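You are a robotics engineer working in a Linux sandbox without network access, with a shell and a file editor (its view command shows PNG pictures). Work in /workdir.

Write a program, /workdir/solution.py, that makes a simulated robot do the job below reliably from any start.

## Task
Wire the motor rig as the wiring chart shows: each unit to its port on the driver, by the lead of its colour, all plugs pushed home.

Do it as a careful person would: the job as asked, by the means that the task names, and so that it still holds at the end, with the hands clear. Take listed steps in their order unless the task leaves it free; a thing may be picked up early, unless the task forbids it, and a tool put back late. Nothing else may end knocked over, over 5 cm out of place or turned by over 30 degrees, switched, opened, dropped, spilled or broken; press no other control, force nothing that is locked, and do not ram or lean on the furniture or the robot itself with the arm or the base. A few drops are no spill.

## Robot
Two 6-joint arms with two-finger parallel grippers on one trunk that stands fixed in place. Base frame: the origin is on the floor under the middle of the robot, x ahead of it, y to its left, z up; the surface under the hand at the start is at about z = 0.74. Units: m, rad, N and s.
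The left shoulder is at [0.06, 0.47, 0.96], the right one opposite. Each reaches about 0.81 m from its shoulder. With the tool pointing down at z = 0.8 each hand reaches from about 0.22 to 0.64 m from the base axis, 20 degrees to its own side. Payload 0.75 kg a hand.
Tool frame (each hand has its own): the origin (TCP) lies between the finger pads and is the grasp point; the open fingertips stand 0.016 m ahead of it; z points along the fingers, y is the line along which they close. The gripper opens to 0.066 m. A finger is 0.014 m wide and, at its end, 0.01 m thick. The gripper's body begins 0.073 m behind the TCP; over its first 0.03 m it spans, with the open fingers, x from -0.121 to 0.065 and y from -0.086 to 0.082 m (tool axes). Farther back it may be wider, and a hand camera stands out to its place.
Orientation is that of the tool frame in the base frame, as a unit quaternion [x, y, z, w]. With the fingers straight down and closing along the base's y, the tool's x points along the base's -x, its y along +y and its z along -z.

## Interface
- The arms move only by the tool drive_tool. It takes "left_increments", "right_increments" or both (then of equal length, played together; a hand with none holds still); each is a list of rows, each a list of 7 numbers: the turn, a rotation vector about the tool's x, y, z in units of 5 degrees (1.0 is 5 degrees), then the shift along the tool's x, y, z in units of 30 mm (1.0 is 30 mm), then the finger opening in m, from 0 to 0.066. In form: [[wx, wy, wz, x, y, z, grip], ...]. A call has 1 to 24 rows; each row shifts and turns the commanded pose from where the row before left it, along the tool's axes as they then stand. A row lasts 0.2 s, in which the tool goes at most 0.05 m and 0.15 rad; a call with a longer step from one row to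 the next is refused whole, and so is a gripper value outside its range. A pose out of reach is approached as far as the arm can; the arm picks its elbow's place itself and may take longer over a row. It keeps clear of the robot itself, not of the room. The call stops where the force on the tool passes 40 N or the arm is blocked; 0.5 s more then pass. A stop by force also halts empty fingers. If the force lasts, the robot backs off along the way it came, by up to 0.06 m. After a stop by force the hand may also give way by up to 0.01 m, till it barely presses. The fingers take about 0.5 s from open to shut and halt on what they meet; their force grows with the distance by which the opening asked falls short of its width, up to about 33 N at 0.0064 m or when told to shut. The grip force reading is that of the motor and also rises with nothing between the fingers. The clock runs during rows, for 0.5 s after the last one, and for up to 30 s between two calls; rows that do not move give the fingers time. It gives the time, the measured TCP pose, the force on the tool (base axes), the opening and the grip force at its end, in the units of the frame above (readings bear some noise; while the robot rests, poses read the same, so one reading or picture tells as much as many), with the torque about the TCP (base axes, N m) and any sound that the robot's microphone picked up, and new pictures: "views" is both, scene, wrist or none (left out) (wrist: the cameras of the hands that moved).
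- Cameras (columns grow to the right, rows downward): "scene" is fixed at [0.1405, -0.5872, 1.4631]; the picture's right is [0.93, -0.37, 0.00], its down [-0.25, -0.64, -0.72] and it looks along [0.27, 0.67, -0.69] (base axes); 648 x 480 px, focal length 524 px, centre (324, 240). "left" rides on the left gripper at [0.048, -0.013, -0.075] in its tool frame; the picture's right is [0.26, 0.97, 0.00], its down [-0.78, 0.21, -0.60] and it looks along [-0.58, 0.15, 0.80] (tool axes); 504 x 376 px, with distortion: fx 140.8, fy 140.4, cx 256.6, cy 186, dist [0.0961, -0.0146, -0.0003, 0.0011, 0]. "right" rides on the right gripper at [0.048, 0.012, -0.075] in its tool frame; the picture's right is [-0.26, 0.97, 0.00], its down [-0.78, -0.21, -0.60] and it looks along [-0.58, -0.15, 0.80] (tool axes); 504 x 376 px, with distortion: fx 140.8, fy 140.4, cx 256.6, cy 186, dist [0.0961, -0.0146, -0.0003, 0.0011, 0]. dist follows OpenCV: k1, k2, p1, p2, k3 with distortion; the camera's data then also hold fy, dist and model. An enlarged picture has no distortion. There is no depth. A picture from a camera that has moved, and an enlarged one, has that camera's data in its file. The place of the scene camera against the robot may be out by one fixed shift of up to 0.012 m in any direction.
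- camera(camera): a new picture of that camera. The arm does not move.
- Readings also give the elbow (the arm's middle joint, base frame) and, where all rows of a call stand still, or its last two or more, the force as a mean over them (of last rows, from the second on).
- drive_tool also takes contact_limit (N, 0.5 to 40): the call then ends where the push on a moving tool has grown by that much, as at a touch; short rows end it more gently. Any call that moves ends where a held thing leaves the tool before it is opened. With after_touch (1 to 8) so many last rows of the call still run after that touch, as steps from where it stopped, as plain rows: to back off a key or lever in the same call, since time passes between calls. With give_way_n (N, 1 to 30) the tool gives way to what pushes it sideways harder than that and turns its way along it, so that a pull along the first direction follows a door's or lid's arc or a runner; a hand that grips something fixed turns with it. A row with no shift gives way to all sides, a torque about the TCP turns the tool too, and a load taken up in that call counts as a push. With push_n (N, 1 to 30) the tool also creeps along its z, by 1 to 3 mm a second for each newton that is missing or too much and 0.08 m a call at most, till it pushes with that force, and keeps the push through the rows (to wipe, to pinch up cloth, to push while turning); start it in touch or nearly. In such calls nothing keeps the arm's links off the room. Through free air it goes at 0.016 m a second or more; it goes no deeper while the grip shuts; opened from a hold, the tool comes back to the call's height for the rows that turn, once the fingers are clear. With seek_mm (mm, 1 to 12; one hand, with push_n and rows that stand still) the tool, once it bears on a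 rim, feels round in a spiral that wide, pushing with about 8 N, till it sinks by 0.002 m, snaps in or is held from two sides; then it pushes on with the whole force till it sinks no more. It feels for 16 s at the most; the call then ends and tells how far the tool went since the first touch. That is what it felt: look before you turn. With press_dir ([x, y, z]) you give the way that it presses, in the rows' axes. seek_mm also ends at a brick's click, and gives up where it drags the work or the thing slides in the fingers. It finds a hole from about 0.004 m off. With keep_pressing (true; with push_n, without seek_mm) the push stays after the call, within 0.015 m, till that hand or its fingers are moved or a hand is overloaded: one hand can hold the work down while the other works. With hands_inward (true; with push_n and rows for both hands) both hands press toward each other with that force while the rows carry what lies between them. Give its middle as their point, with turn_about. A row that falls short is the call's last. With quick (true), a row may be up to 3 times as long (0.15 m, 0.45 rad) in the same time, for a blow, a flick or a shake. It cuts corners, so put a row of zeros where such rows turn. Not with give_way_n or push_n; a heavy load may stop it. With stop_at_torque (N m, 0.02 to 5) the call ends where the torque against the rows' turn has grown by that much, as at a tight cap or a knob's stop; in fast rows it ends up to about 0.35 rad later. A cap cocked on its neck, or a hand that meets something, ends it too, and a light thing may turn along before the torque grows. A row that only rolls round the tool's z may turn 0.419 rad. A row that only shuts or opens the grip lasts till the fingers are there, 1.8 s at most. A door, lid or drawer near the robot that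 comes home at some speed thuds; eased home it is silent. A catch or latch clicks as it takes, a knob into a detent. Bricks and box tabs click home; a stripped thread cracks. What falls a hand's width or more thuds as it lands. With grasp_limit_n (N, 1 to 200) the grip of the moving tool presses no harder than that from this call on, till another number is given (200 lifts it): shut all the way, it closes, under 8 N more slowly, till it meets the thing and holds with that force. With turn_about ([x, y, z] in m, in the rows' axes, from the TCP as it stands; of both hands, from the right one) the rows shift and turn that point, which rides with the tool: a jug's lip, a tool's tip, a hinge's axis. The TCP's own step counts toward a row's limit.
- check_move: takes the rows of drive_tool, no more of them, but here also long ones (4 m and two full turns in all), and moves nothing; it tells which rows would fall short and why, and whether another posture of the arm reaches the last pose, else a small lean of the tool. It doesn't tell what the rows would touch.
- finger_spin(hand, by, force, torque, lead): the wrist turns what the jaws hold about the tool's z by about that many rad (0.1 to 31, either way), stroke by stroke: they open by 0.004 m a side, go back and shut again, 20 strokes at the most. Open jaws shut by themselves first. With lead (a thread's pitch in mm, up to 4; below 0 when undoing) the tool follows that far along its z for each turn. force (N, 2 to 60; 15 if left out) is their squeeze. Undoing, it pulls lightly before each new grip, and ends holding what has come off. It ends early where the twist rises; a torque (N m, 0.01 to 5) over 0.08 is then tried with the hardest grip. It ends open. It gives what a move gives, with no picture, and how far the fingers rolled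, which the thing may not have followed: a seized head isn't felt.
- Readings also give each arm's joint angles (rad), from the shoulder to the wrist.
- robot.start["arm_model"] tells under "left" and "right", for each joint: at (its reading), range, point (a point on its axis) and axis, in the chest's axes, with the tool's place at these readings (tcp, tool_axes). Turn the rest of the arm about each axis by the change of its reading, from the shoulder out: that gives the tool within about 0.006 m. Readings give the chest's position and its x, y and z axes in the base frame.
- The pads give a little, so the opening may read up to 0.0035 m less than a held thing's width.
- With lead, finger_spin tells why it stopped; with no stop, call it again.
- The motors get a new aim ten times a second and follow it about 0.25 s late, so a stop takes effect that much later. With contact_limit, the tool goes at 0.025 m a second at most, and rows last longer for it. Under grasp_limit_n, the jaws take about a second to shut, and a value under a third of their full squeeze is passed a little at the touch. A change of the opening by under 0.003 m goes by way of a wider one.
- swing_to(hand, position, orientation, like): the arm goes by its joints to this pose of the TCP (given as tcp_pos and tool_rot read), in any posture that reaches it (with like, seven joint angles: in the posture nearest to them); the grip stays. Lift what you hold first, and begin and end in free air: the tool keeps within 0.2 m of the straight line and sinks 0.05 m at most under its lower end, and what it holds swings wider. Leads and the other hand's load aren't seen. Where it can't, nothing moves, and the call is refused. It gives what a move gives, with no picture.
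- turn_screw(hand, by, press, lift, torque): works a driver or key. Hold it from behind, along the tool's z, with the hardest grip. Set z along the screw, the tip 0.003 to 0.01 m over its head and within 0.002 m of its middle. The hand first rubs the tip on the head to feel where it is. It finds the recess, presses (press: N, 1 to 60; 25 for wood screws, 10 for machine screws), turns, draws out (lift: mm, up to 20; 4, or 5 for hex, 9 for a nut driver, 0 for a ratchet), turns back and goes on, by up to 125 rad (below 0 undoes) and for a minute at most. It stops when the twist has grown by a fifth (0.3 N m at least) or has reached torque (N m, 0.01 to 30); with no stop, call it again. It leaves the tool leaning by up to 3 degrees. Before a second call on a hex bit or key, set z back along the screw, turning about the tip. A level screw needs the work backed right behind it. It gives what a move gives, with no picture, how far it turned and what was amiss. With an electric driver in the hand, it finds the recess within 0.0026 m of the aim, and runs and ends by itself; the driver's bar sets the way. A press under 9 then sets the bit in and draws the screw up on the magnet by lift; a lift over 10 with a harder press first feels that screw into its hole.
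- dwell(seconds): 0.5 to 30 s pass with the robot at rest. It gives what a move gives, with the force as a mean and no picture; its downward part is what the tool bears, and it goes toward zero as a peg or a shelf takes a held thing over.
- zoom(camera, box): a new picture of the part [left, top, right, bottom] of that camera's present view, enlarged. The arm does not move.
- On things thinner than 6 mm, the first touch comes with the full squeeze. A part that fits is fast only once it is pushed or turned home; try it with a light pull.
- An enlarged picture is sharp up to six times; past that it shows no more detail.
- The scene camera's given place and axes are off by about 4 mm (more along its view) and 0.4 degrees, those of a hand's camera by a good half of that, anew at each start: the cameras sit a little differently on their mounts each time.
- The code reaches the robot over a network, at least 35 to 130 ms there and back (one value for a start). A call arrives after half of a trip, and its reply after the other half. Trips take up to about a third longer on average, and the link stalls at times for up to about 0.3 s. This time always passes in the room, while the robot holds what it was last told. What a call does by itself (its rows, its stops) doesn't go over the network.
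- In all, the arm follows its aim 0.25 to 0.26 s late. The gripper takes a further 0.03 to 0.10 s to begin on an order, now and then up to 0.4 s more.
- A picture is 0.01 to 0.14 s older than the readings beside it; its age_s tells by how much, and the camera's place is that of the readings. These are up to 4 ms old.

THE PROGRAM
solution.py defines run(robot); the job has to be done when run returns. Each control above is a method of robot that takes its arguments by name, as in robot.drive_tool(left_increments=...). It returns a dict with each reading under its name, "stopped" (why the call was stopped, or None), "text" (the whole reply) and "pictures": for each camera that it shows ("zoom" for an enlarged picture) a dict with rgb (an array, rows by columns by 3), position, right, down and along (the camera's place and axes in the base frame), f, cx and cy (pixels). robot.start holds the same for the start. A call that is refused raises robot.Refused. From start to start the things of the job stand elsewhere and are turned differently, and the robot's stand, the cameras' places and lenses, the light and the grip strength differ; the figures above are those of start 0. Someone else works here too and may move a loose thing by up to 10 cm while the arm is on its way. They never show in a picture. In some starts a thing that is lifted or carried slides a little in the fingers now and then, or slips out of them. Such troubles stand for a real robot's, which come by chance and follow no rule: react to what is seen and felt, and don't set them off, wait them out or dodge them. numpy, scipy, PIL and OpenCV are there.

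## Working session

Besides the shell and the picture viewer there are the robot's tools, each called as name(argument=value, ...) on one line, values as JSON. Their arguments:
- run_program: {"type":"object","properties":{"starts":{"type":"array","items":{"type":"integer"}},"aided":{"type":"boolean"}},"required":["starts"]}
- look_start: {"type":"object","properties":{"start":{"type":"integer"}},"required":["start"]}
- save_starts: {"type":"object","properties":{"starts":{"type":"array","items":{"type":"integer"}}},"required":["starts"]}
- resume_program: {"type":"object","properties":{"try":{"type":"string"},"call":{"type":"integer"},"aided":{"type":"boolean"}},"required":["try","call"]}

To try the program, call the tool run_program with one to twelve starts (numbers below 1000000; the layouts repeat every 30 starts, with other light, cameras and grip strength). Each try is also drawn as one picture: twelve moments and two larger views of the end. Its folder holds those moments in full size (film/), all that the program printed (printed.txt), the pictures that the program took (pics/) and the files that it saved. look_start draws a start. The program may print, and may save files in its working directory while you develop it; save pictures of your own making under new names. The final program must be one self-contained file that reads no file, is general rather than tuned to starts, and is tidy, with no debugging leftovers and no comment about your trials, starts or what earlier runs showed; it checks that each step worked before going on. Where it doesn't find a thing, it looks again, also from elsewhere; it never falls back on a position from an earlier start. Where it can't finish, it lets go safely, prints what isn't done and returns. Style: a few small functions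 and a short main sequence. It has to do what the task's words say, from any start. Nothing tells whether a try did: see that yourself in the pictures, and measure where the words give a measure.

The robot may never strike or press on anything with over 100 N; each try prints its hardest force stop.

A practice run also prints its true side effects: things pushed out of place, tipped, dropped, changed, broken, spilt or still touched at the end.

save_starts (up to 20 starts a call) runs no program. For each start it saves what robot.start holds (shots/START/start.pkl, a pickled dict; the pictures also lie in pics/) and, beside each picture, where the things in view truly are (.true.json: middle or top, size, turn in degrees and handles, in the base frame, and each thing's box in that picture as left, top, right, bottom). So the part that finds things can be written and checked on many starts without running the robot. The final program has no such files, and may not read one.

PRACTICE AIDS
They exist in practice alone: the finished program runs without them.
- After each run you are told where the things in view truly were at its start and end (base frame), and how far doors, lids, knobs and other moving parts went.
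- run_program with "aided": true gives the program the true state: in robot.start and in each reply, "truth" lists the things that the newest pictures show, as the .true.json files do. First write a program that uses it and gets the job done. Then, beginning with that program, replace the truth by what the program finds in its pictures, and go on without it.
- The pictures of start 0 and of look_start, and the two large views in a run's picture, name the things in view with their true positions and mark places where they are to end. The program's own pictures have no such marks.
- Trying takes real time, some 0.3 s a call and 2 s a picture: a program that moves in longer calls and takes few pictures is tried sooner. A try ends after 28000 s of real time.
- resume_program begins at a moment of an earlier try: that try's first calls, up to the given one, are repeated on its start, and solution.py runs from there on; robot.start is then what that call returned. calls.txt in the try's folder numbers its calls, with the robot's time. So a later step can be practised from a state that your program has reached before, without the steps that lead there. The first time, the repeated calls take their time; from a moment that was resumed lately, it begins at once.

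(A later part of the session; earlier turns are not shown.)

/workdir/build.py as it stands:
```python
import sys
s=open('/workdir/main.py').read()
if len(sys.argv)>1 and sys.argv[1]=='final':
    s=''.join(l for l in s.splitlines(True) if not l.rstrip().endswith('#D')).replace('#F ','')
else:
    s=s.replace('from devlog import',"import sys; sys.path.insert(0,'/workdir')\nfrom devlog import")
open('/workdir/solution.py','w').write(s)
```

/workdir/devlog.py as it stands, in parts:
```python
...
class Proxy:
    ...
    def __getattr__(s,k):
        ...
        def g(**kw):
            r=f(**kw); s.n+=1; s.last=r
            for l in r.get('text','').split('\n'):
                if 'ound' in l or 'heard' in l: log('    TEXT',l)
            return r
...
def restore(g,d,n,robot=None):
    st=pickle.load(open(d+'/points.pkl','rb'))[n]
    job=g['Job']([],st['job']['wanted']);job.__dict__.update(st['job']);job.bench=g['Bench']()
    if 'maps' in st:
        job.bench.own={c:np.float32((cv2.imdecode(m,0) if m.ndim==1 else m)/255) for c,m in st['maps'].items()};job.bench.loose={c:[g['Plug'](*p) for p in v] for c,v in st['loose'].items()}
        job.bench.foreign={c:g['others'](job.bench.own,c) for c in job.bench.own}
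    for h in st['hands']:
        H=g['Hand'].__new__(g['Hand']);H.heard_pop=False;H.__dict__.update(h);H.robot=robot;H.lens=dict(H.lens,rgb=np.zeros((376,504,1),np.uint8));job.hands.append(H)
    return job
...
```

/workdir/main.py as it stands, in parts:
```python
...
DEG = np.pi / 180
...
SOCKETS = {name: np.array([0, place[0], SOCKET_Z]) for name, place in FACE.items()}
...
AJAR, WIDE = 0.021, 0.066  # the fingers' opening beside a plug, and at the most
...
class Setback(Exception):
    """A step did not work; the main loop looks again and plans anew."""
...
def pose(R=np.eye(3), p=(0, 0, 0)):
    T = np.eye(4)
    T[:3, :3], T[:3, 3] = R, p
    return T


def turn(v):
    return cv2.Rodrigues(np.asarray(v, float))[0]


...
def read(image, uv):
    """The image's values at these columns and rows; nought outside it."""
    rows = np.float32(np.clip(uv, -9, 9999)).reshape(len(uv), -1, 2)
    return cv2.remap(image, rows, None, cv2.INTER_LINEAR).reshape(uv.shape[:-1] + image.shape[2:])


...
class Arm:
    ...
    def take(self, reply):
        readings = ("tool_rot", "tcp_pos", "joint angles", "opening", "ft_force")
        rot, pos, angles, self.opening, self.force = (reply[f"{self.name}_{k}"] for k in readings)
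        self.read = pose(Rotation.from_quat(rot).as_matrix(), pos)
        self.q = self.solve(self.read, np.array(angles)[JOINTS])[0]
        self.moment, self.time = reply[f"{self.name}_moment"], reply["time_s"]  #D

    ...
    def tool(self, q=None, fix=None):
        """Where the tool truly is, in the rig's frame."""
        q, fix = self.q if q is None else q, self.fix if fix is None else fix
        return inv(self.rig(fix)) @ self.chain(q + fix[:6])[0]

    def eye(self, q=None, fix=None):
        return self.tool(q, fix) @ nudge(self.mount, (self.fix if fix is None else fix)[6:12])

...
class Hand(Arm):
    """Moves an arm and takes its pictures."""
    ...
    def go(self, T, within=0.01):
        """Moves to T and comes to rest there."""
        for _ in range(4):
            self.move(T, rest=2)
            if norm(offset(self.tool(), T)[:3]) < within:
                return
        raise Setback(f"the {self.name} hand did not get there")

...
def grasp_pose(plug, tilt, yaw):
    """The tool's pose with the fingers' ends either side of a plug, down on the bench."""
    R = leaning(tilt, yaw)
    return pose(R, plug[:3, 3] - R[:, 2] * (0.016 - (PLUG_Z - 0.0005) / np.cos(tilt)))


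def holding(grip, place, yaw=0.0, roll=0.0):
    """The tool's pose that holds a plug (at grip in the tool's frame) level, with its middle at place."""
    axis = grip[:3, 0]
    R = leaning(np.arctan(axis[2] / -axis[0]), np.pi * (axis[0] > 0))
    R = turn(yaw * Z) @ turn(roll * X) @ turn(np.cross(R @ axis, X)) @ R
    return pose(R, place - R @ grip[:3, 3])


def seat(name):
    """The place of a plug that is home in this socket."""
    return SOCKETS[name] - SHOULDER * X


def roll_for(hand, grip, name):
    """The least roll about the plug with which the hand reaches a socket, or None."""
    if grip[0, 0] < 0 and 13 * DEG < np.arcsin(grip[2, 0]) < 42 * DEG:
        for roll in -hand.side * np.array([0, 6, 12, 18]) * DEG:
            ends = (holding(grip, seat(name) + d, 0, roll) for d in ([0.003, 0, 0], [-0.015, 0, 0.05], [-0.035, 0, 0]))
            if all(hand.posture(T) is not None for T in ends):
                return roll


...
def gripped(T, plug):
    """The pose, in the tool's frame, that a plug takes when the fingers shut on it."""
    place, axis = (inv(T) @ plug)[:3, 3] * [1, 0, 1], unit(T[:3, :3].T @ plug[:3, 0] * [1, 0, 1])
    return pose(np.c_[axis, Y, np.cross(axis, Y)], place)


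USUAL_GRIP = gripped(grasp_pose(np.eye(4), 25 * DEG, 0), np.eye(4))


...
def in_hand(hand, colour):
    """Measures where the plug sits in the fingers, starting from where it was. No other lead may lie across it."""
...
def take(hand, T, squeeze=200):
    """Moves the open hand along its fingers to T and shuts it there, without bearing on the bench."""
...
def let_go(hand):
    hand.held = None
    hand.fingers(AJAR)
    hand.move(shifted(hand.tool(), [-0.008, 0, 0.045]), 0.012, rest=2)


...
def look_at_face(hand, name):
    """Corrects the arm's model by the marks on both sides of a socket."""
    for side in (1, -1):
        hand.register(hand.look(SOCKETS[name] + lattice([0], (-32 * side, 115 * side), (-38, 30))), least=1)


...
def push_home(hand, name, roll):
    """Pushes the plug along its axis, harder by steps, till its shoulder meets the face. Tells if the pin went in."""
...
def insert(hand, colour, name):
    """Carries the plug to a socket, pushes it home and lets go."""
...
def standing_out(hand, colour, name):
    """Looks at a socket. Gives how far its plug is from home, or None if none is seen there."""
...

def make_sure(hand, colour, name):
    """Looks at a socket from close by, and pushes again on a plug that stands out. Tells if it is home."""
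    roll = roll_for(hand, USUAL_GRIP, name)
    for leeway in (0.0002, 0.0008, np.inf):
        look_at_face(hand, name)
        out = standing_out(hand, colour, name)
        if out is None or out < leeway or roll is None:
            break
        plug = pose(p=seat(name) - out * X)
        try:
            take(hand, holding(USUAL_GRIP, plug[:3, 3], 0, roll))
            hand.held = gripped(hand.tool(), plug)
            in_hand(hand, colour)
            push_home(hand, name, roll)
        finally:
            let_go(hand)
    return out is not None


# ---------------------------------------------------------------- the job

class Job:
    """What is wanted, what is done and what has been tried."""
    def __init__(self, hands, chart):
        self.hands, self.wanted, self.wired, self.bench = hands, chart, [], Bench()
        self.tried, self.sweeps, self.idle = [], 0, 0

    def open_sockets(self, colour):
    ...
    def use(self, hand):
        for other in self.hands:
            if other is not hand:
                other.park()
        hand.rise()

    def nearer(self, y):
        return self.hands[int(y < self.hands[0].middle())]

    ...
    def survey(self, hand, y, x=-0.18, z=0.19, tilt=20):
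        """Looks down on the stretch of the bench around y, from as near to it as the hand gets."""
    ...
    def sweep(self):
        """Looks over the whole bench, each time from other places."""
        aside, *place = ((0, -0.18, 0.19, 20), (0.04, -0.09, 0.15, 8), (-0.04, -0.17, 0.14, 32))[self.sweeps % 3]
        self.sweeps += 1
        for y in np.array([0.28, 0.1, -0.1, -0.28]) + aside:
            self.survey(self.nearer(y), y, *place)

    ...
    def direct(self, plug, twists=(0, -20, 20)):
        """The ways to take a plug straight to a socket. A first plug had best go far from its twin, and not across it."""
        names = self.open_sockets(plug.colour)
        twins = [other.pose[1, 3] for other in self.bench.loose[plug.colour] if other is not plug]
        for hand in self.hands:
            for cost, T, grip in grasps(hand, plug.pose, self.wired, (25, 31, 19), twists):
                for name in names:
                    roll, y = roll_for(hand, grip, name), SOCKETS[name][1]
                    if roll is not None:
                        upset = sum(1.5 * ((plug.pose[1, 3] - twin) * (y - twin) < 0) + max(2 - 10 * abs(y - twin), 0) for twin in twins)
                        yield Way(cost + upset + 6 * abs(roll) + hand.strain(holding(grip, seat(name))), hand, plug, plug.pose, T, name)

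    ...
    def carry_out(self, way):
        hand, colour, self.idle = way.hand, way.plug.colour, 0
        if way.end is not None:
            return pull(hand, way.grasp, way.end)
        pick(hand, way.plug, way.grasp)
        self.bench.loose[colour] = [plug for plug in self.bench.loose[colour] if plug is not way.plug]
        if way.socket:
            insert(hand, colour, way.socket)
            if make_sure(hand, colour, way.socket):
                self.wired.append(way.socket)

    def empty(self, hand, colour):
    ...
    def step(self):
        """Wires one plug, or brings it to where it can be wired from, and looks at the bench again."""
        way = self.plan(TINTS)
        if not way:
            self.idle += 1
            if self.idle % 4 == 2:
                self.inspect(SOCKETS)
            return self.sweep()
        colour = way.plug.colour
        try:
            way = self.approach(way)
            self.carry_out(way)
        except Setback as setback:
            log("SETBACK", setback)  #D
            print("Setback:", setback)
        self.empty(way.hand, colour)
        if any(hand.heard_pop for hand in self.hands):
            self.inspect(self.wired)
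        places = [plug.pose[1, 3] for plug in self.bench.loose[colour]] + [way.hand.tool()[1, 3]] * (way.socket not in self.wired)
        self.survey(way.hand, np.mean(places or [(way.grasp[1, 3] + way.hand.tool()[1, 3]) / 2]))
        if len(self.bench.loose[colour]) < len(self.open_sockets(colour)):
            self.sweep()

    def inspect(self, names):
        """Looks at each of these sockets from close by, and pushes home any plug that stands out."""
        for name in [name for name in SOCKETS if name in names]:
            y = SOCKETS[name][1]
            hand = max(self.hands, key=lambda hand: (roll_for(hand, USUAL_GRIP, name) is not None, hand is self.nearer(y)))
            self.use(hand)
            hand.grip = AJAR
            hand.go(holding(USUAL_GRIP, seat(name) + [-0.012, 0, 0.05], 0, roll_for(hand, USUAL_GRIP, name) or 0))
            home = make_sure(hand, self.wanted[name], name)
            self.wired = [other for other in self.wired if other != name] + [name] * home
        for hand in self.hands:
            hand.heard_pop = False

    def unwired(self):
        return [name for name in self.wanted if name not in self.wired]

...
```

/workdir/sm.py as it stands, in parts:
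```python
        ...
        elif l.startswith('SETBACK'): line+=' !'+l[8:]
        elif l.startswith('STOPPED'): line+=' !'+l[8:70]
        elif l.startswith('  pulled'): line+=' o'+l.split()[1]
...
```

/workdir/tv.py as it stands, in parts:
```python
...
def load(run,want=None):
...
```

```bash
cd /workdir && cat t_lay.py | head -20; python3 -c "
import json;d=json.load(open('shots/0/pics/000_scene.true.json'));print(str(d)[:600])"; grep -l "0.145" *.py
```

```text
import json,glob,numpy as np
rows={}
for s in range(30):
    T={}
    for f in glob.glob(f'shots/{s}/pics/*.true.json'):
        d=json.load(open(f))
        for t in (d if isinstance(d,list) else d.get('things',d.get('truth',[]))):
            T[(t.get('name'),tuple(t.get('middle',t.get('top',[0]))))]=t
    if s==0: print(list(T.values())[:2],sorted({k[0] for k in T}))
{'time_s': 0.0, 'things': [{'name': 'red lead', 'centre': [0.305, 0.22, 0.744], 'corners': [[0.232, 0.213, 0.742], [0.389, 0.186, 0.746], [0.394, 0.229, 0.746], [0.236, 0.246, 0.743]], 'top_z': 0.746, 'box': [258, 206, 298, 228]}, {'name': 'red plug', 'centre': [0.416, 0.227, 0.746], 'size': [0.012, 0.012, 0.048], 'yaw': -97.0, 'tilt': 90, 'foot_top_z': [0.739, 0.753], 'box': [293, 201, 315, 208]}, {'name': 'red plug', 'centre': [0.41, 0.183, 0.746], 'size': [0.012, 0.012, 0.048], 'yaw': -98.0, 'tilt': 90, 'foot_top_z': [0.74, 0.752], 'box': [298, 214, 321, 222]}, {'name': 'yellow lead', 'cent
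main.py
main_013.py
main_016.py
main_017.py
main_018.py
```

```bash
cd /workdir && grep -h "^rig left \[" runs/*/log.txt | awk '{print $3,$4,$5}' | tr -d '[' | awk '{printf "%.2f,%.2f\n",$1,$2}' | sort | uniq -c | tr '\n' ' '; cat > t_ch0.py <<'E'
from main import *
import pickle,json
class R: pass
r=R();r.start=pickle.load(open(f'shots/0/start.pkl','rb'))
H=[Hand(r,n) for n in('left','right')];job=Job(H,{})
for x,y in product((0.465,0.525),(-0.15,-0.1,0.02,0.055)):
    for h in H: h.fix[12:14]=x,y
    o=f'{x} {y} '
    for name in SOCKETS:
        t=''
        for tilt in (15,19,25,31,36):
            g=gripped(grasp_pose(np.eye(4), tilt * DEG, 0), np.eye(4))
            ro=[roll_for(h,g,name) for h in H];ro=[abs(a) for a in ro if a is not None]
            t+=str(round(min(ro)/DEG/6)) if ro else '.'
        if t!='00000': o+=f' {name}:{t}'
    print(o)
E
echo; python3 t_ch0.py
```

```text
      2 0.46,-0.04       1 0.47,0.02       3 0.47,0.03       3 0.51,0.01       1 0.52,-0.02       2 0.52,-0.03       3 0.52,-0.04       1 0.52,-0.08       1 0.52,-0.12       1 0.52,0.02       1 0.52,0.03       1 0.53,-0.02       2 0.53,0.02 
0.465 -0.15  5:0000. 6:0000. WRIST:000.. GRIP:00... LAMP:00...
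0.465 -0.1  BATTERY:0000. WRIST:0000. GRIP:000.. LAMP:00...
0.465 0.02  BATTERY:000.. BASE:0000. GRIP:0000. LAMP:000..
0.465 0.055  BATTERY:00... BASE:000.. ELBOW:0000. LAMP:0000.
0.525 -0.15  ELBOW:11000 6:0000. WRIST:0000. GRIP:000.. LAMP:002..
0.525 -0.1  1:22100 WRIST:0000. GRIP:0000. LAMP:002..
0.525 0.02  BATTERY:0000. BASE:0000. 4:22100 LAMP:0000.
0.525 0.055  BATTERY:000.. BASE:0000. 4:10000 5:22100 LAMP:0000.
```

```bash
cd /workdir && python3 - <<'E'
s=open('main.py').read()
def rep(a,b):
    global s
    assert s.count(a)==1,(s.count(a),a)
    s=s.replace(a,b)
rep('''USUAL_GRIP = gripped(grasp_pose(np.eye(4), 25 * DEG, 0), np.eye(4))
''','''def grip_in_socket(hand, name):
    """A grip and a roll with which the hand reaches a plug in this socket, or None."""
    for tilt in (25, 19, 15):
        grip = gripped(grasp_pose(np.eye(4), tilt * DEG, 0), np.eye(4))
        roll = roll_for(hand, grip, name)
        if roll is not None:
            return grip, roll
''')
rep('''    roll = roll_for(hand, USUAL_GRIP, name)
    for leeway''','''    grip, roll = grip_in_socket(hand, name) or (None, None)
    for leeway''')
rep('''holding(USUAL_GRIP, plug[:3, 3], 0, roll)''','''holding(grip, plug[:3, 3], 0, roll)''')
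rep('''        for name in [name for name in SOCKETS if name in names]:
            y = SOCKETS[name][1]
            hand = max(self.hands, key=lambda hand: (roll_for(hand, USUAL_GRIP, name) is not None, hand is self.nearer(y)))
            self.use(hand)
            hand.grip = AJAR
            hand.go(holding(USUAL_GRIP, seat(name) + [-0.012, 0, 0.05], 0, roll_for(hand, USUAL_GRIP, name) or 0))
''','''        for name in [name for name in SOCKETS if name in names]:
            hands = [hand for hand in [self.nearer(SOCKETS[name][1])] + self.hands if grip_in_socket(hand, name)]
            if not hands:
                raise Setback(f"socket {name} is out of reach")
            hand, (grip, roll) = hands[0], grip_in_socket(hands[0], name)
            self.use(hand)
            hand.grip = AJAR
            hand.go(holding(grip, seat(name) + [-0.012, 0, 0.05], 0, roll))
''')
rep('''self.wired, (25, 31, 19), twists)''','''self.wired, (25, 31, 19, 16), twists)''')
# the unused yaw of holding()
rep('''def holding(grip, place, yaw=0.0, roll=0.0):''','''def holding(grip, place, roll=0.0):''')
rep('''    R = turn(yaw * Z) @ turn(roll * X) @ turn(np.cross(R @ axis, X)) @ R''','''    R = turn(roll * X) @ turn(np.cross(R @ axis, X)) @ R''')
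print(s.count(', 0, roll)'));s=s.replace(', 0, roll)',', roll)')
open('main.py','w').write(s)
E
grep -n "holding(" main.py | cut -c1-170; sed -i "s/if 'ound' in l or 'heard' in l/if 'heard' in l/" devlog.py; sed -i "s/elif l.startswith('STOPPED'): line+=' !'+l\[8:70\]/elif l.startswith('STOPPED'): line+=' !'+l[8:].split('):')[-1][:45]\n        elif l.startswith('SHORT'): line+=' !'+l[:90]/" sm.py; python3 build.py && cp main.py main_020.py && python3 -c "import solution"
```

```text
7
847:def holding(grip, place, roll=0.0):
864:            ends = (holding(grip, seat(name) + d, roll) for d in ([0.003, 0, 0], [-0.015, 0, 0.05], [-0.035, 0, 0]))
1010:            hand.move(holding(hand.held, seat(name) - (PIN + gap) * X, roll), 0.012)
1023:        hand.move(holding(hand.held, seat(name) + min(depth + 0.004 - PIN, 0.002) * X, roll), 0.002, touching=True, push=force)
1038:        hand.go(holding(hand.held, seat(name) + [-0.025, 0, 0.05], roll), 0.005)
1044:        hand.move(holding(hand.held, seat(name) - (PIN + 0.015) * X, roll), 0.005, touching=True)
1072:            take(hand, holding(grip, plug[:3, 3], roll))
1157:                        yield Way(cost + upset + 6 * abs(roll) + hand.strain(holding(grip, seat(name))), hand, plug, plug.pose, T, name)
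1310:            hand.go(holding(grip, seat(name) + [-0.012, 0, 0.05], roll))
```

```bash
cd /workdir && python3 - <<'E'
s=open('main.py').read()
def rep(a,b):
    global s
    assert s.count(a)==1,(s.count(a),a)
    s=s.replace(a,b)
a=s.index('def make_sure(');b=s.index('# ---------------------------------------------------------------- the job')
s=s[:a]+'''def push_again(hand, colour, name, out):
    """Grips a plug that stands so far out of its socket, and pushes it home."""
    grip, roll = grip_in_socket(hand, name)
    plug = pose(p=seat(name) - out * X)
    try:
        take(hand, holding(grip, plug[:3, 3], roll))
        hand.held = gripped(hand.tool(), plug)
        in_hand(hand, colour)
        push_home(hand, name, roll)
    finally:
        let_go(hand)


def make_sure(hand, colour, name):
    """Looks at a socket from close by, and pushes again on a plug that stands out. Gives what standing_out gives."""
    for leeway in (0.0002, 0.0008, np.inf):
        look_at_face(hand, name)
        out = standing_out(hand, colour, name)
        if out is None or out < leeway or not grip_in_socket(hand, name):
            return out
        with suppress(Setback):
            push_again(hand, colour, name, out)


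'''+s[b:]
rep('''        self.tried, self.sweeps, self.idle = [], 0, 0
''','''        self.tried, self.unsure, self.sweeps, self.idle = [], [], 0, 0
''')
rep('''            insert(hand, colour, way.socket)
            if make_sure(hand, colour, way.socket):
                self.wired.append(way.socket)
''','''            self.unsure = [way.socket]
            insert(hand, colour, way.socket)
            if make_sure(hand, colour, way.socket) is not None:
                self.wired, self.unsure = self.wired + [way.socket], []
''')
rep('''        if any(hand.heard_pop for hand in self.hands):
            self.inspect(self.wired)
        places = [plug.pose[1, 3] for plug in self.bench.loose[colour]] + [way.hand.tool()[1, 3]] * (way.socket not in self.wired)
        self.survey(way.hand, np.mean(places or [(way.grasp[1, 3] + way.hand.tool()[1, 3]) / 2]))
''','''        left_at = way.hand.tool()[1, 3]
        self.inspect(self.unsure + self.wired * any(hand.heard_pop for hand in self.hands))
        places = [plug.pose[1, 3] for plug in self.bench.loose[colour]] + [left_at] * (way.socket not in self.wired)
        self.survey(way.hand, np.mean(places or [(way.grasp[1, 3] + left_at) / 2]))
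''')
rep('''        """Looks at each of these sockets from close by, and pushes home any plug that stands out."""
''','''        """Looks at these sockets from close by and pushes on any plug that stands out. Tells if all are home."""
        home = True
''')
rep('''            home = make_sure(hand, self.wanted[name], name)
            self.wired = [other for other in self.wired if other != name] + [name] * home
        for hand in self.hands:
            hand.heard_pop = False
''','''            out = make_sure(hand, self.wanted[name], name)
            self.wired = [other for other in self.wired if other != name] + [name] * (out is not None)
            home &= out is not None and out < 0.0012
        self.unsure = []
        for hand in self.hands:
            hand.heard_pop = False
        return home
''')
rep('''                else:
                    self.inspect(SOCKETS)
                    if not self.unwired():
                        return True
''','''                else:
                    self.idle += 3
                    if self.inspect(SOCKETS):
                        return True
''')
open('main.py','w').write(s)
E
sed -i "s/job=g\['Job'\](\[\],st\['job'\]\['wanted'\])/job=g['Job']([],st['job']['wanted'])/" devlog.py; python3 build.py && cp main.py main_020.py && python3 -c "import solution"
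```

```text
(no output)
```

```bash
cd /workdir && python3 - <<'E'
s=open('main.py').read()
a='''                else:
                    self.idle += 3
                    if self.inspect(SOCKETS):
                        return True
'''
assert a in s
s=s.replace(a,'''                elif self.inspect(SOCKETS):
                    return True
                else:
                    self.idle += 1
                    self.sweep()
''')
open('main.py','w').write(s)
E
python3 build.py && cp main.py main_020.py && python3 -c "import solution"
```

```text
(no output)
```

run_program(starts=[11,13,14,15,16,17,18,19,20,21])

```text
start 11: the program ran to its end; ended at 898 s after 675 calls; force stops 0; side effects: none; picture: runs/020_start11/film.png
truly, at the start (base frame, m): red lead middle [0.35, 0.143, 0.743]; red plug middle [0.461, 0.132, 0.746], turned -106.0 degrees; red plug middle [0.448, 0.09, 0.746], turned -107.0 degrees; yellow lead middle [0.345, -0.194, 0.743]; yellow plug middle [0.443, -0.143, 0.746], turned -74.0 degrees; yellow plug middle [0.456, -0.185, 0.746], turned -74.0 degrees; blue lead middle [0.307, 0.184, 0.743]; blue plug middle [0.405, 0.238, 0.746], turned -73.0 degrees; blue plug middle [0.417, 0.196, 0.746], turned -74.0 degrees; orange lead middle [0.273, -0.34, 0.744]; orange plug middle [0.369, -0.279, 0.746], turned -70.0 degrees; orange plug middle [0.384, -0.336, 0.746], turned -74.0 degrees; white lead middle [0.331, 0.066, 0.743]; white plug middle [0.434, 0.026, 0.746], turned -122.0 degrees; white plug middle [0.411, -0.011, 0.746], turned -122.0 degrees; green lead middle [0.34, -0.28, 0.743]
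truly, at the end (base frame, m): red lead middle [0.424, 0.111, 0.774]; red plug middle [0.505, 0.23, 0.785], turned 92.0 degrees; red plug middle [0.506, 0.02, 0.785], turned 90.0 degrees; yellow lead middle [0.432, 0.071, 0.766]; yellow plug middle [0.506, -0.06, 0.785], turned -90.0 degrees; yellow plug middle [0.506, 0.16, 0.785], turned -90.0 degrees; blue lead middle [0.417, 0.061, 0.762]; blue plug middle [0.505, -0.019, 0.785], turned -94.0 degrees; blue plug middle [0.506, 0.09, 0.785], turned -90.0 degrees; orange lead middle [0.402, -0.192, 0.765]; orange plug middle [0.506, -0.14, 0.785], turned -90.0 degrees; orange plug middle [0.506, -0.25, 0.785], turned -90.0 degrees; white lead middle [0.416, -0.21, 0.765]; white plug middle [0.506, -0.1, 0.785], turned -90.0 degrees; white plug middle [0.506, -0.32, 0.785], turned -90.0 degrees; green lead middle [0.415, -0.284, 0.762]
Setback: the green plug does not go into socket LAMP
Setback: something is under the fingers
All twelve plugs are home.
real 1024 setbacks 2

start 13: the program ran to its end; ended at 760 s after 577 calls; force stops 1, the hardest at 40 N; side effects: none; picture: runs/020_start13/film.png
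truly, at the start (base frame, m): red lead middle [0.35, 0.077, 0.743]; red plug middle [0.433, 0.151, 0.746], turned -60.0 degrees; red plug middle [0.455, 0.113, 0.746], turned -60.0 degrees; yellow lead middle [0.369, -0.035, 0.748]; yellow plug middle [0.464, -0.088, 0.746], turned -127.0 degrees; yellow plug middle [0.437, -0.123, 0.746], turned -127.0 degrees; blue lead middle [0.354, 0.24, 0.743]; blue plug middle [0.457, 0.281, 0.746], turned -80.0 degrees; blue plug middle [0.465, 0.238, 0.746], turned -80.0 degrees; orange lead middle [0.313, -0.311, 0.743]; orange plug middle [0.422, -0.328, 0.746], turned -110.0 degrees; orange plug middle [0.407, -0.369, 0.746], turned -110.0 degrees; white lead middle [0.275, -0.055, 0.743]; white plug middle [0.369, 0.005, 0.746], turned -69.0 degrees; white plug middle [0.384, -0.036, 0.746], turned -69.0 degrees; green lead middle [0.352, -0.149, 0.743]
truly, at the end (base frame, m): red lead middle [0.413, 0.175, 0.766]; red plug middle [0.506, 0.28, 0.785], turned -90.0 degrees; red plug middle [0.506, 0.07, 0.785], turned -89.0 degrees; yellow lead middle [0.446, 0.097, 0.768]; yellow plug middle [0.506, -0.01, 0.785], turned -91.0 degrees; yellow plug middle [0.506, 0.211, 0.785], turned -91.0 degrees; blue lead middle [0.413, 0.089, 0.761]; blue plug middle [0.506, 0.03, 0.785], turned -90.0 degrees; blue plug middle [0.505, 0.14, 0.784], turned -90.0 degrees; orange lead middle [0.413, -0.143, 0.772]; orange plug middle [0.506, -0.2, 0.785], turned -89.0 degrees; orange plug middle [0.506, -0.09, 0.785], turned -90.0 degrees; white lead middle [0.417, -0.16, 0.763]; white plug middle [0.506, -0.05, 0.785], turned -90.0 degrees; white plug middle [0.506, -0.27, 0.785], turned -90.0 degrees; green lead middle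 [0.414, -0.232, 0.763]
Setback: the right arm was stopped
All twelve plugs are home.
real 869 setbacks 1

start 14: the program ran to its end; ended at 1502 s after 1127 calls; force stops 0; side effects: none; picture: runs/020_start14/film.png
truly, at the start (base frame, m): red lead middle [0.361, 0.105, 0.744]; red plug middle [0.459, 0.146, 0.746], turned -86.0 degrees; red plug middle [0.476, 0.104, 0.746], turned -79.0 degrees; yellow lead middle [0.31, -0.051, 0.743]; yellow plug middle [0.417, -0.083, 0.746], turned -118.0 degrees; yellow plug middle [0.396, -0.122, 0.746], turned -118.0 degrees; blue lead middle [0.35, 0.216, 0.743]; blue plug middle [0.448, 0.268, 0.746], turned -74.0 degrees; blue plug middle [0.461, 0.226, 0.746], turned -74.0 degrees; orange lead middle [0.351, -0.362, 0.743]; orange plug middle [0.432, -0.287, 0.746], turned -59.0 degrees; orange plug middle [0.455, -0.324, 0.746], turned -59.0 degrees; white lead middle [0.332, 0.069, 0.743]; white plug middle [0.44, 0.046, 0.746], turned -109.0 degrees; white plug middle [0.422, 0.006, 0.746], turned -114.0 degrees; green lead middle [0.252, -0.211, 0.743]
truly, at the end (base frame, m): red lead middle [0.421, 0.163, 0.764]; red plug middle [0.506, 0.07, 0.785], turned 90.0 degrees; red plug middle [0.506, 0.28, 0.784], turned 90.0 degrees; yellow lead middle [0.417, 0.11, 0.766]; yellow plug middle [0.506, 0.21, 0.785], turned -90.0 degrees; yellow plug middle [0.506, -0.01, 0.785], turned -91.0 degrees; blue lead middle [0.407, 0.087, 0.775]; blue plug middle [0.506, 0.03, 0.785], turned -90.0 degrees; blue plug middle [0.506, 0.14, 0.785], turned -89.0 degrees; orange lead middle [0.402, -0.145, 0.764]; orange plug middle [0.506, -0.09, 0.785], turned -90.0 degrees; orange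 plug middle [0.506, -0.2, 0.786], turned -90.0 degrees; white lead middle [0.418, -0.153, 0.761]; white plug middle [0.506, -0.05, 0.785], turned -90.0 degrees; white plug middle [0.506, -0.27, 0.785], turned -90.0 degrees; green lead middle [0.416, -0.234, 0.767]
Setback: the green plug is not to be had where it was seen
All twelve plugs are home.
real 1460 setbacks 1

start 15: the program ran to its end; ended at 1481 s after 969 calls; force stops 0; side effects: rig orange lead a on the floor; rig orange lead b on the floor; picture: runs/020_start15/film.png
truly, at the start (base frame, m): red lead middle [0.278, 0.107, 0.743]; red plug middle [0.377, 0.163, 0.746], turned -71.0 degrees; red plug middle [0.387, 0.12, 0.746], turned -74.0 degrees; yellow lead middle [0.246, -0.108, 0.744]; yellow plug middle [0.346, -0.06, 0.746], turned -74.0 degrees; yellow plug middle [0.355, -0.101, 0.746], turned -77.0 degrees; blue lead middle [0.187, 0.275, 0.742]; blue plug middle [0.295, 0.252, 0.746], turned -113.0 degrees; blue plug middle [0.278, 0.212, 0.746], turned -113.0 degrees; orange lead middle [0.149, -0.282, 0.739]; orange plug middle [0.256, -0.252, 0.746], turned -86.0 degrees; orange plug middle [0.259, -0.296, 0.746], turned -86.0 degrees; white lead middle [0.248, 0.023, 0.743]; white plug middle [0.348, 0.042, 0.746], turned -93.0 degrees; white plug middle [0.362, -0.004, 0.746], turned -100.0 degrees; green lead middle [0.263, -0.161, 0.744]
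truly, at the end (base frame, m): red lead middle [0.363, 0.176, 0.763]; red plug middle [0.456, 0.28, 0.785], turned -90.0 degrees; red plug middle [0.456, 0.071, 0.785], turned -92.0 degrees; yellow lead middle [0.425, 0.049, 0.784]; yellow plug middle [0.456, -0.01, 0.785], turned -89.0 degrees; yellow plug middle [0.455, 0.208, 0.785], turned -82.0 degrees; blue lead middle [0.36, 0.086, 0.766]; blue plug middle [0.456, 0.031, 0.785], turned -91.0 degrees; blue plug middle [0.456, 0.14, 0.785], turned -89.0 degrees; orange lead middle [0.376, -0.543, 0.004]; white lead middle [0.37, -0.157, 0.76]; white plug middle [0.456, -0.05, 0.785], turned -90.0 degrees; white plug middle [0.456, -0.27, 0.785], turned -90.0 degrees; green lead middle [0.42, -0.178, 0.785]; green plug middle [0.456, -0.129, 0.785], turned -93.0 degrees; green plug middle [0.455, -0.336, 0.785], turned -101.0 degrees
Setback: the yellow plug is not to be had where it was seen
Setback: the right arm was stopped
Setback: something is under the fingers
Setback: the left arm was stopped
Setback: the orange plug is not to be had where it was seen
Setback: something is under the fingers
Not done: the last check has not passed. Sockets without their plug: ['WRIST', 'LAMP', '5']
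real 1473 setbacks 6

start 16: the program ran to its end; ended at 1103 s after 781 calls; force stops 0; side effects: none; picture: runs/020_start16/film.png
truly, at the start (base frame, m): red lead middle [0.351, 0.102, 0.743]; red plug middle [0.457, 0.07, 0.746], turned -118.0 degrees; red plug middle [0.436, 0.031, 0.746], turned -118.0 degrees; yellow lead middle [0.289, -0.141, 0.743]; yellow plug middle [0.4, -0.139, 0.746], turned -100.0 degrees; yellow plug middle [0.392, -0.182, 0.746], turned -99.0 degrees; blue lead middle [0.284, 0.142, 0.744]; blue plug middle [0.39, 0.175, 0.746], turned -85.0 degrees; blue plug middle [0.395, 0.131, 0.746], turned -88.0 degrees; orange lead middle [0.353, -0.454, 0.743]; orange plug middle [0.442, -0.388, 0.746], turned -65.0 degrees; orange plug middle [0.461, -0.428, 0.746], turned -65.0 degrees; white lead middle [0.309, -0.112, 0.744]; white plug middle [0.398, -0.047, 0.746], turned -65.0 degrees; white plug middle [0.416, -0.087, 0.746], turned -65.0 degrees; green lead middle [0.376, -0.215, 0.743]
truly, at the end (base frame, m): red lead middle [0.415, 0.076, 0.762]; red plug middle [0.506, 0.18, 0.785], turned -89.0 degrees; red plug middle [0.506, -0.03, 0.785], turned -90.0 degrees; yellow lead middle [0.444, -0.027, 0.779]; yellow plug middle [0.506, 0.11, 0.785], turned -16.0 degrees; yellow plug middle [0.506, -0.11, 0.785], turned -89.0 degrees; blue lead middle [0.44, -0.041, 0.776]; blue plug middle [0.506, -0.07, 0.785], turned 90.0 degrees; blue plug middle [0.506, 0.04, 0.785], turned 91.0 degrees; orange lead middle [0.409, -0.247, 0.768]; orange plug middle [0.506, -0.3, 0.785], turned -90.0 degrees; orange plug middle [0.506, -0.19, 0.785], turned -90.0 degrees; white lead middle [0.427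, -0.241, 0.764]; white plug middle [0.506, -0.15, 0.785], turned -90.0 degrees; white plug middle [0.506, -0.37, 0.785], turned -90.0 degrees; green lead middle [0.425, -0.344, 0.764]
Setback: the right arm was stopped
All twelve plugs are home.
real 1227 setbacks 1

start 17: the program ran to its end; ended at 738 s after 583 calls; force stops 0; side effects: none; picture: runs/020_start17/film.png
truly, at the start (base frame, m): red lead middle [0.233, 0.061, 0.742]; red plug middle [0.329, 0.116, 0.746], turned -71.0 degrees; red plug middle [0.343, 0.075, 0.746], turned -71.0 degrees; yellow lead middle [0.303, -0.014, 0.743]; yellow plug middle [0.411, -0.04, 0.746], turned -115.0 degrees; yellow plug middle [0.393, -0.08, 0.746], turned -115.0 degrees; blue lead middle [0.359, 0.155, 0.743]; blue plug middle [0.456, 0.208, 0.746], turned -70.0 degrees; blue plug middle [0.471, 0.167, 0.746], turned -70.0 degrees; orange lead middle [0.313, -0.352, 0.743]; orange plug middle [0.415, -0.31, 0.746], turned -80.0 degrees; orange plug middle [0.423, -0.354, 0.746], turned -80.0 degrees; white lead middle [0.362, 0.079, 0.745]; white plug middle [0.471, 0.102, 0.746], turned -94.0 degrees; white plug middle [0.468, 0.058, 0.746], turned -94.0 degrees; green lead middle [0.332, -0.209, 0.743]
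truly, at the end (base frame, m): red lead middle [0.412, 0.174, 0.768]; red plug middle [0.506, 0.28, 0.785], turned -89.0 degrees; red plug middle [0.506, 0.07, 0.786], turned -90.0 degrees; yellow lead middle [0.414, 0.099, 0.77]; yellow plug middle [0.506, 0.21, 0.785], turned -89.0 degrees; yellow plug middle [0.506, -0.01, 0.786], turned -90.0 degrees; blue lead middle [0.402, 0.085, 0.764]; blue plug middle [0.506, 0.14, 0.785], turned -90.0 degrees; blue plug middle [0.506, 0.03, 0.785], turned -90.0 degrees; orange lead middle [0.402, -0.146, 0.766]; orange plug middle [0.506, -0.09, 0.785], turned -90.0 degrees; orange plug middle [0.506, -0.2, 0.785], turned -90.0 degrees; white lead middle [0.437, -0.16, 0.769]; white plug middle [0.506, -0.27, 0.785], turned -90.0 degrees; white plug middle [0.506, -0.05, 0.785], turned -90.0 degrees; green lead middle [0.412, -0.234, 0.772]
All twelve plugs are home.
real 832 setbacks 0

start 18: the program ran to its end; ended at 1097 s after 801 calls; force stops 0; side effects: none; picture: runs/020_start18/film.png
truly, at the start (base frame, m): red lead middle [0.345, 0.147, 0.743]; red plug middle [0.449, 0.186, 0.746], turned -81.0 degrees; red plug middle [0.456, 0.143, 0.746], turned -81.0 degrees; yellow lead middle [0.348, -0.082, 0.743]; yellow plug middle [0.453, -0.048, 0.746], turned -83.0 degrees; yellow plug middle [0.458, -0.091, 0.746], turned -83.0 degrees; blue lead middle [0.259, 0.211, 0.743]; blue plug middle [0.367, 0.235, 0.746], turned -89.0 degrees; blue plug middle [0.368, 0.191, 0.746], turned -89.0 degrees; orange lead middle [0.233, -0.25, 0.743]; orange plug middle [0.344, -0.261, 0.746], turned -112.0 degrees; orange plug middle [0.328, -0.307, 0.746], turned -105.0 degrees; white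 lead middle [0.318, 0.011, 0.743]; white plug middle [0.419, 0.055, 0.746], turned -78.0 degrees; white plug middle [0.429, 0.012, 0.746], turned -78.0 degrees; green lead middle [0.298, -0.221, 0.743]
truly, at the end (base frame, m): red lead middle [0.416, 0.178, 0.763]; red plug middle [0.506, 0.28, 0.785], turned -90.0 degrees; red plug middle [0.505, 0.07, 0.786], turned -90.0 degrees; yellow lead middle [0.438, 0.127, 0.773]; yellow plug middle [0.506, -0.01, 0.785], turned -90.0 degrees; yellow plug middle [0.506, 0.21, 0.785], turned -88.0 degrees; blue lead middle [0.406, 0.085, 0.76]; blue plug middle [0.506, 0.14, 0.785], turned -90.0 degrees; blue plug middle [0.506, 0.03, 0.785], turned -90.0 degrees; orange lead middle [0.402, -0.144, 0.763]; orange plug middle [0.506, -0.09, 0.785], turned -90.0 degrees; orange plug middle [0.506, -0.2, 0.785], turned -90.0 degrees; white lead middle [0.419, -0.16, 0.76]; white plug middle [0.506, -0.05, 0.785], turned -89.0 degrees; white plug middle [0.506, -0.27, 0.785], turned -91.0 degrees; green lead middle [0.414, -0.233, 0.764]
Setback: the left hand did not get there
Setback: the right arm was stopped
All twelve plugs are home.
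real 1117 setbacks 2

start 19: the program ran to its end; ended at 812 s after 619 calls; force stops 1, the hardest at 40 N; side effects: none; picture: runs/020_start19/film.png
truly, at the start (base frame, m): red lead middle [0.299, 0.199, 0.745]; red plug middle [0.381, 0.261, 0.746], turned -72.0 degrees; red plug middle [0.413, 0.227, 0.746], turned -69.0 degrees; yellow lead middle [0.302, 0.061, 0.743]; yellow plug middle [0.412, 0.046, 0.746], turned -109.0 degrees; yellow plug middle [0.398, 0.004, 0.746], turned -109.0 degrees; blue lead middle [0.254, 0.372, 0.743]; blue plug middle [0.364, 0.386, 0.746], turned -94.0 degrees; blue plug middle [0.361, 0.342, 0.746], turned -94.0 degrees; orange lead middle [0.31, -0.196, 0.743]; orange plug middle [0.419, -0.175, 0.746], turned -90.0 degrees; orange plug middle [0.419, -0.219, 0.746], turned -90.0 degrees; white lead middle [0.282, 0.157, 0.743]; white plug middle [0.392, 0.148, 0.746], turned -105.0 degrees; white plug middle [0.38, 0.105, 0.746], turned -105.0 degrees; green lead middle [0.233, -0.032, 0.743]
truly, at the end (base frame, m): red lead middle [0.369, 0.263, 0.764]; red plug middle [0.456, 0.38, 0.785], turned -90.0 degrees; red plug middle [0.456, 0.17, 0.785], turned -90.0 degrees; yellow lead middle [0.369, 0.21, 0.762]; yellow plug middle [0.456, 0.31, 0.785], turned -89.0 degrees; yellow plug middle [0.456, 0.09, 0.785], turned -90.0 degrees; blue lead middle [0.352, 0.185, 0.765]; blue plug middle [0.456, 0.24, 0.785], turned -90.0 degrees; blue plug middle [0.456, 0.13, 0.785], turned -90.0 degrees; orange lead middle [0.351, -0.041, 0.767]; orange plug middle [0.455, 0.01, 0.786], turned -91.0 degrees; orange plug middle [0.456, -0.1, 0.785], turned -90.0 degrees; white lead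 middle [0.388, -0.057, 0.766]; white plug middle [0.456, -0.17, 0.785], turned -91.0 degrees; white plug middle [0.456, 0.05, 0.785], turned -89.0 degrees; green lead middle [0.363, -0.135, 0.769]
Setback: the left arm was stopped
Setback: the left arm was stopped
All twelve plugs are home.
real 940 setbacks 2

start 20: the program ran to its end; ended at 804 s after 603 calls; force stops 0; side effects: none; picture: runs/020_start20/film.png
truly, at the start (base frame, m): red lead middle [0.331, 0.151, 0.743]; red plug middle [0.444, 0.137, 0.746], turned -129.0 degrees; red plug middle [0.417, 0.102, 0.746], turned -129.0 degrees; yellow lead middle [0.311, -0.084, 0.743]; yellow plug middle [0.421, -0.069, 0.746], turned -93.0 degrees; yellow plug middle [0.418, -0.113, 0.746], turned -93.0 degrees; blue lead middle [0.217, 0.204, 0.741]; blue plug middle [0.327, 0.221, 0.746], turned -93.0 degrees; blue plug middle [0.325, 0.177, 0.746], turned -93.0 degrees; orange lead middle [0.279, -0.256, 0.744]; orange plug middle [0.389, -0.276, 0.746], turned -107.0 degrees; orange plug middle [0.373, -0.313, 0.746], turned -115.0 degrees; white lead middle [0.291, 0.025, 0.743]; white plug middle [0.401, 0.037, 0.746], turned -95.0 degrees; white plug middle [0.397, -0.007, 0.746], turned -95.0 degrees; green lead middle [0.257, -0.196, 0.743]
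truly, at the end (base frame, m): red lead middle [0.415, 0.167, 0.765]; red plug middle [0.506, 0.28, 0.785], turned -90.0 degrees; red plug middle [0.506, 0.07, 0.785], turned -89.0 degrees; yellow lead middle [0.433, 0.097, 0.765]; yellow plug middle [0.506, -0.01, 0.785], turned -90.0 degrees; yellow plug middle [0.505, 0.209, 0.785], turned -87.0 degrees; blue lead middle [0.402, 0.084, 0.765]; blue plug middle [0.506, 0.14, 0.785], turned -90.0 degrees; blue plug middle [0.506, 0.03, 0.785], turned -90.0 degrees; orange lead middle [0.434, -0.192, 0.785]; orange plug middle [0.506, -0.09, 0.785], turned -88.0 degrees; orange plug middle [0.506, -0.2, 0.785], turned -91.0 degrees; white lead middle [0.434, -0.182, 0.782]; white plug middle [0.505, -0.051, 0.786], turned -87.0 degrees; white plug middle [0.506, -0.269, 0.785], turned -92.0 degrees; green lead middle [0.428, -0.214, 0.793]
Setback: the right arm was stopped
All twelve plugs are home.
real 920 setbacks 1

start 21: the program ran to its end; ended at 756 s after 590 calls; force stops 0; side effects: none; picture: runs/020_start21/film.png
truly, at the start (base frame, m): red lead middle [0.26, 0.143, 0.745]; red plug middle [0.345, 0.213, 0.746], turned -66.0 degrees; red plug middle [0.367, 0.174, 0.746], turned -61.0 degrees; yellow lead middle [0.275, 0.027, 0.743]; yellow plug middle [0.384, 0.009, 0.746], turned -111.0 degrees; yellow plug middle [0.369, -0.033, 0.746], turned -111.0 degrees; blue lead middle [0.256, 0.261, 0.743]; blue plug middle [0.349, 0.322, 0.746], turned -68.0 degrees; blue plug middle [0.365, 0.281, 0.746], turned -68.0 degrees; orange lead middle [0.246, -0.286, 0.743]; orange plug middle [0.355, -0.264, 0.746], turned -90.0 degrees; orange plug middle [0.355, -0.308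, 0.746], turned -90.0 degrees; white lead middle [0.237, 0.124, 0.743]; white plug middle [0.343, 0.094, 0.746], turned -117.0 degrees; white plug middle [0.324, 0.054, 0.746], turned -114.0 degrees; green lead middle [0.234, -0.124, 0.743]
truly, at the end (base frame, m): red lead middle [0.363, 0.219, 0.764]; red plug middle [0.456, 0.33, 0.785], turned -90.0 degrees; red plug middle [0.456, 0.12, 0.785], turned -90.0 degrees; yellow lead middle [0.366, 0.14, 0.765]; yellow plug middle [0.456, 0.26, 0.785], turned -90.0 degrees; yellow plug middle [0.455, 0.04, 0.785], turned -89.0 degrees; blue lead middle [0.352, 0.136, 0.764]; blue plug middle [0.456, 0.19, 0.785], turned -90.0 degrees; blue plug middle [0.456, 0.08, 0.785], turned -90.0 degrees; orange lead middle [0.353, -0.094, 0.763]; orange plug middle [0.456, -0.04, 0.785], turned -90.0 degrees; orange plug middle [0.456, -0.15, 0.785], turned -90.0 degrees; white lead middle [0.393, -0.105, 0.767]; white plug middle [0.456, -0.219, 0.785], turned -92.0 degrees; white plug middle [0.456, 0.0, 0.785], turned -90.0 degrees; green lead middle [0.364, -0.185, 0.764]
All twelve plugs are home.
real 869 setbacks 0
```

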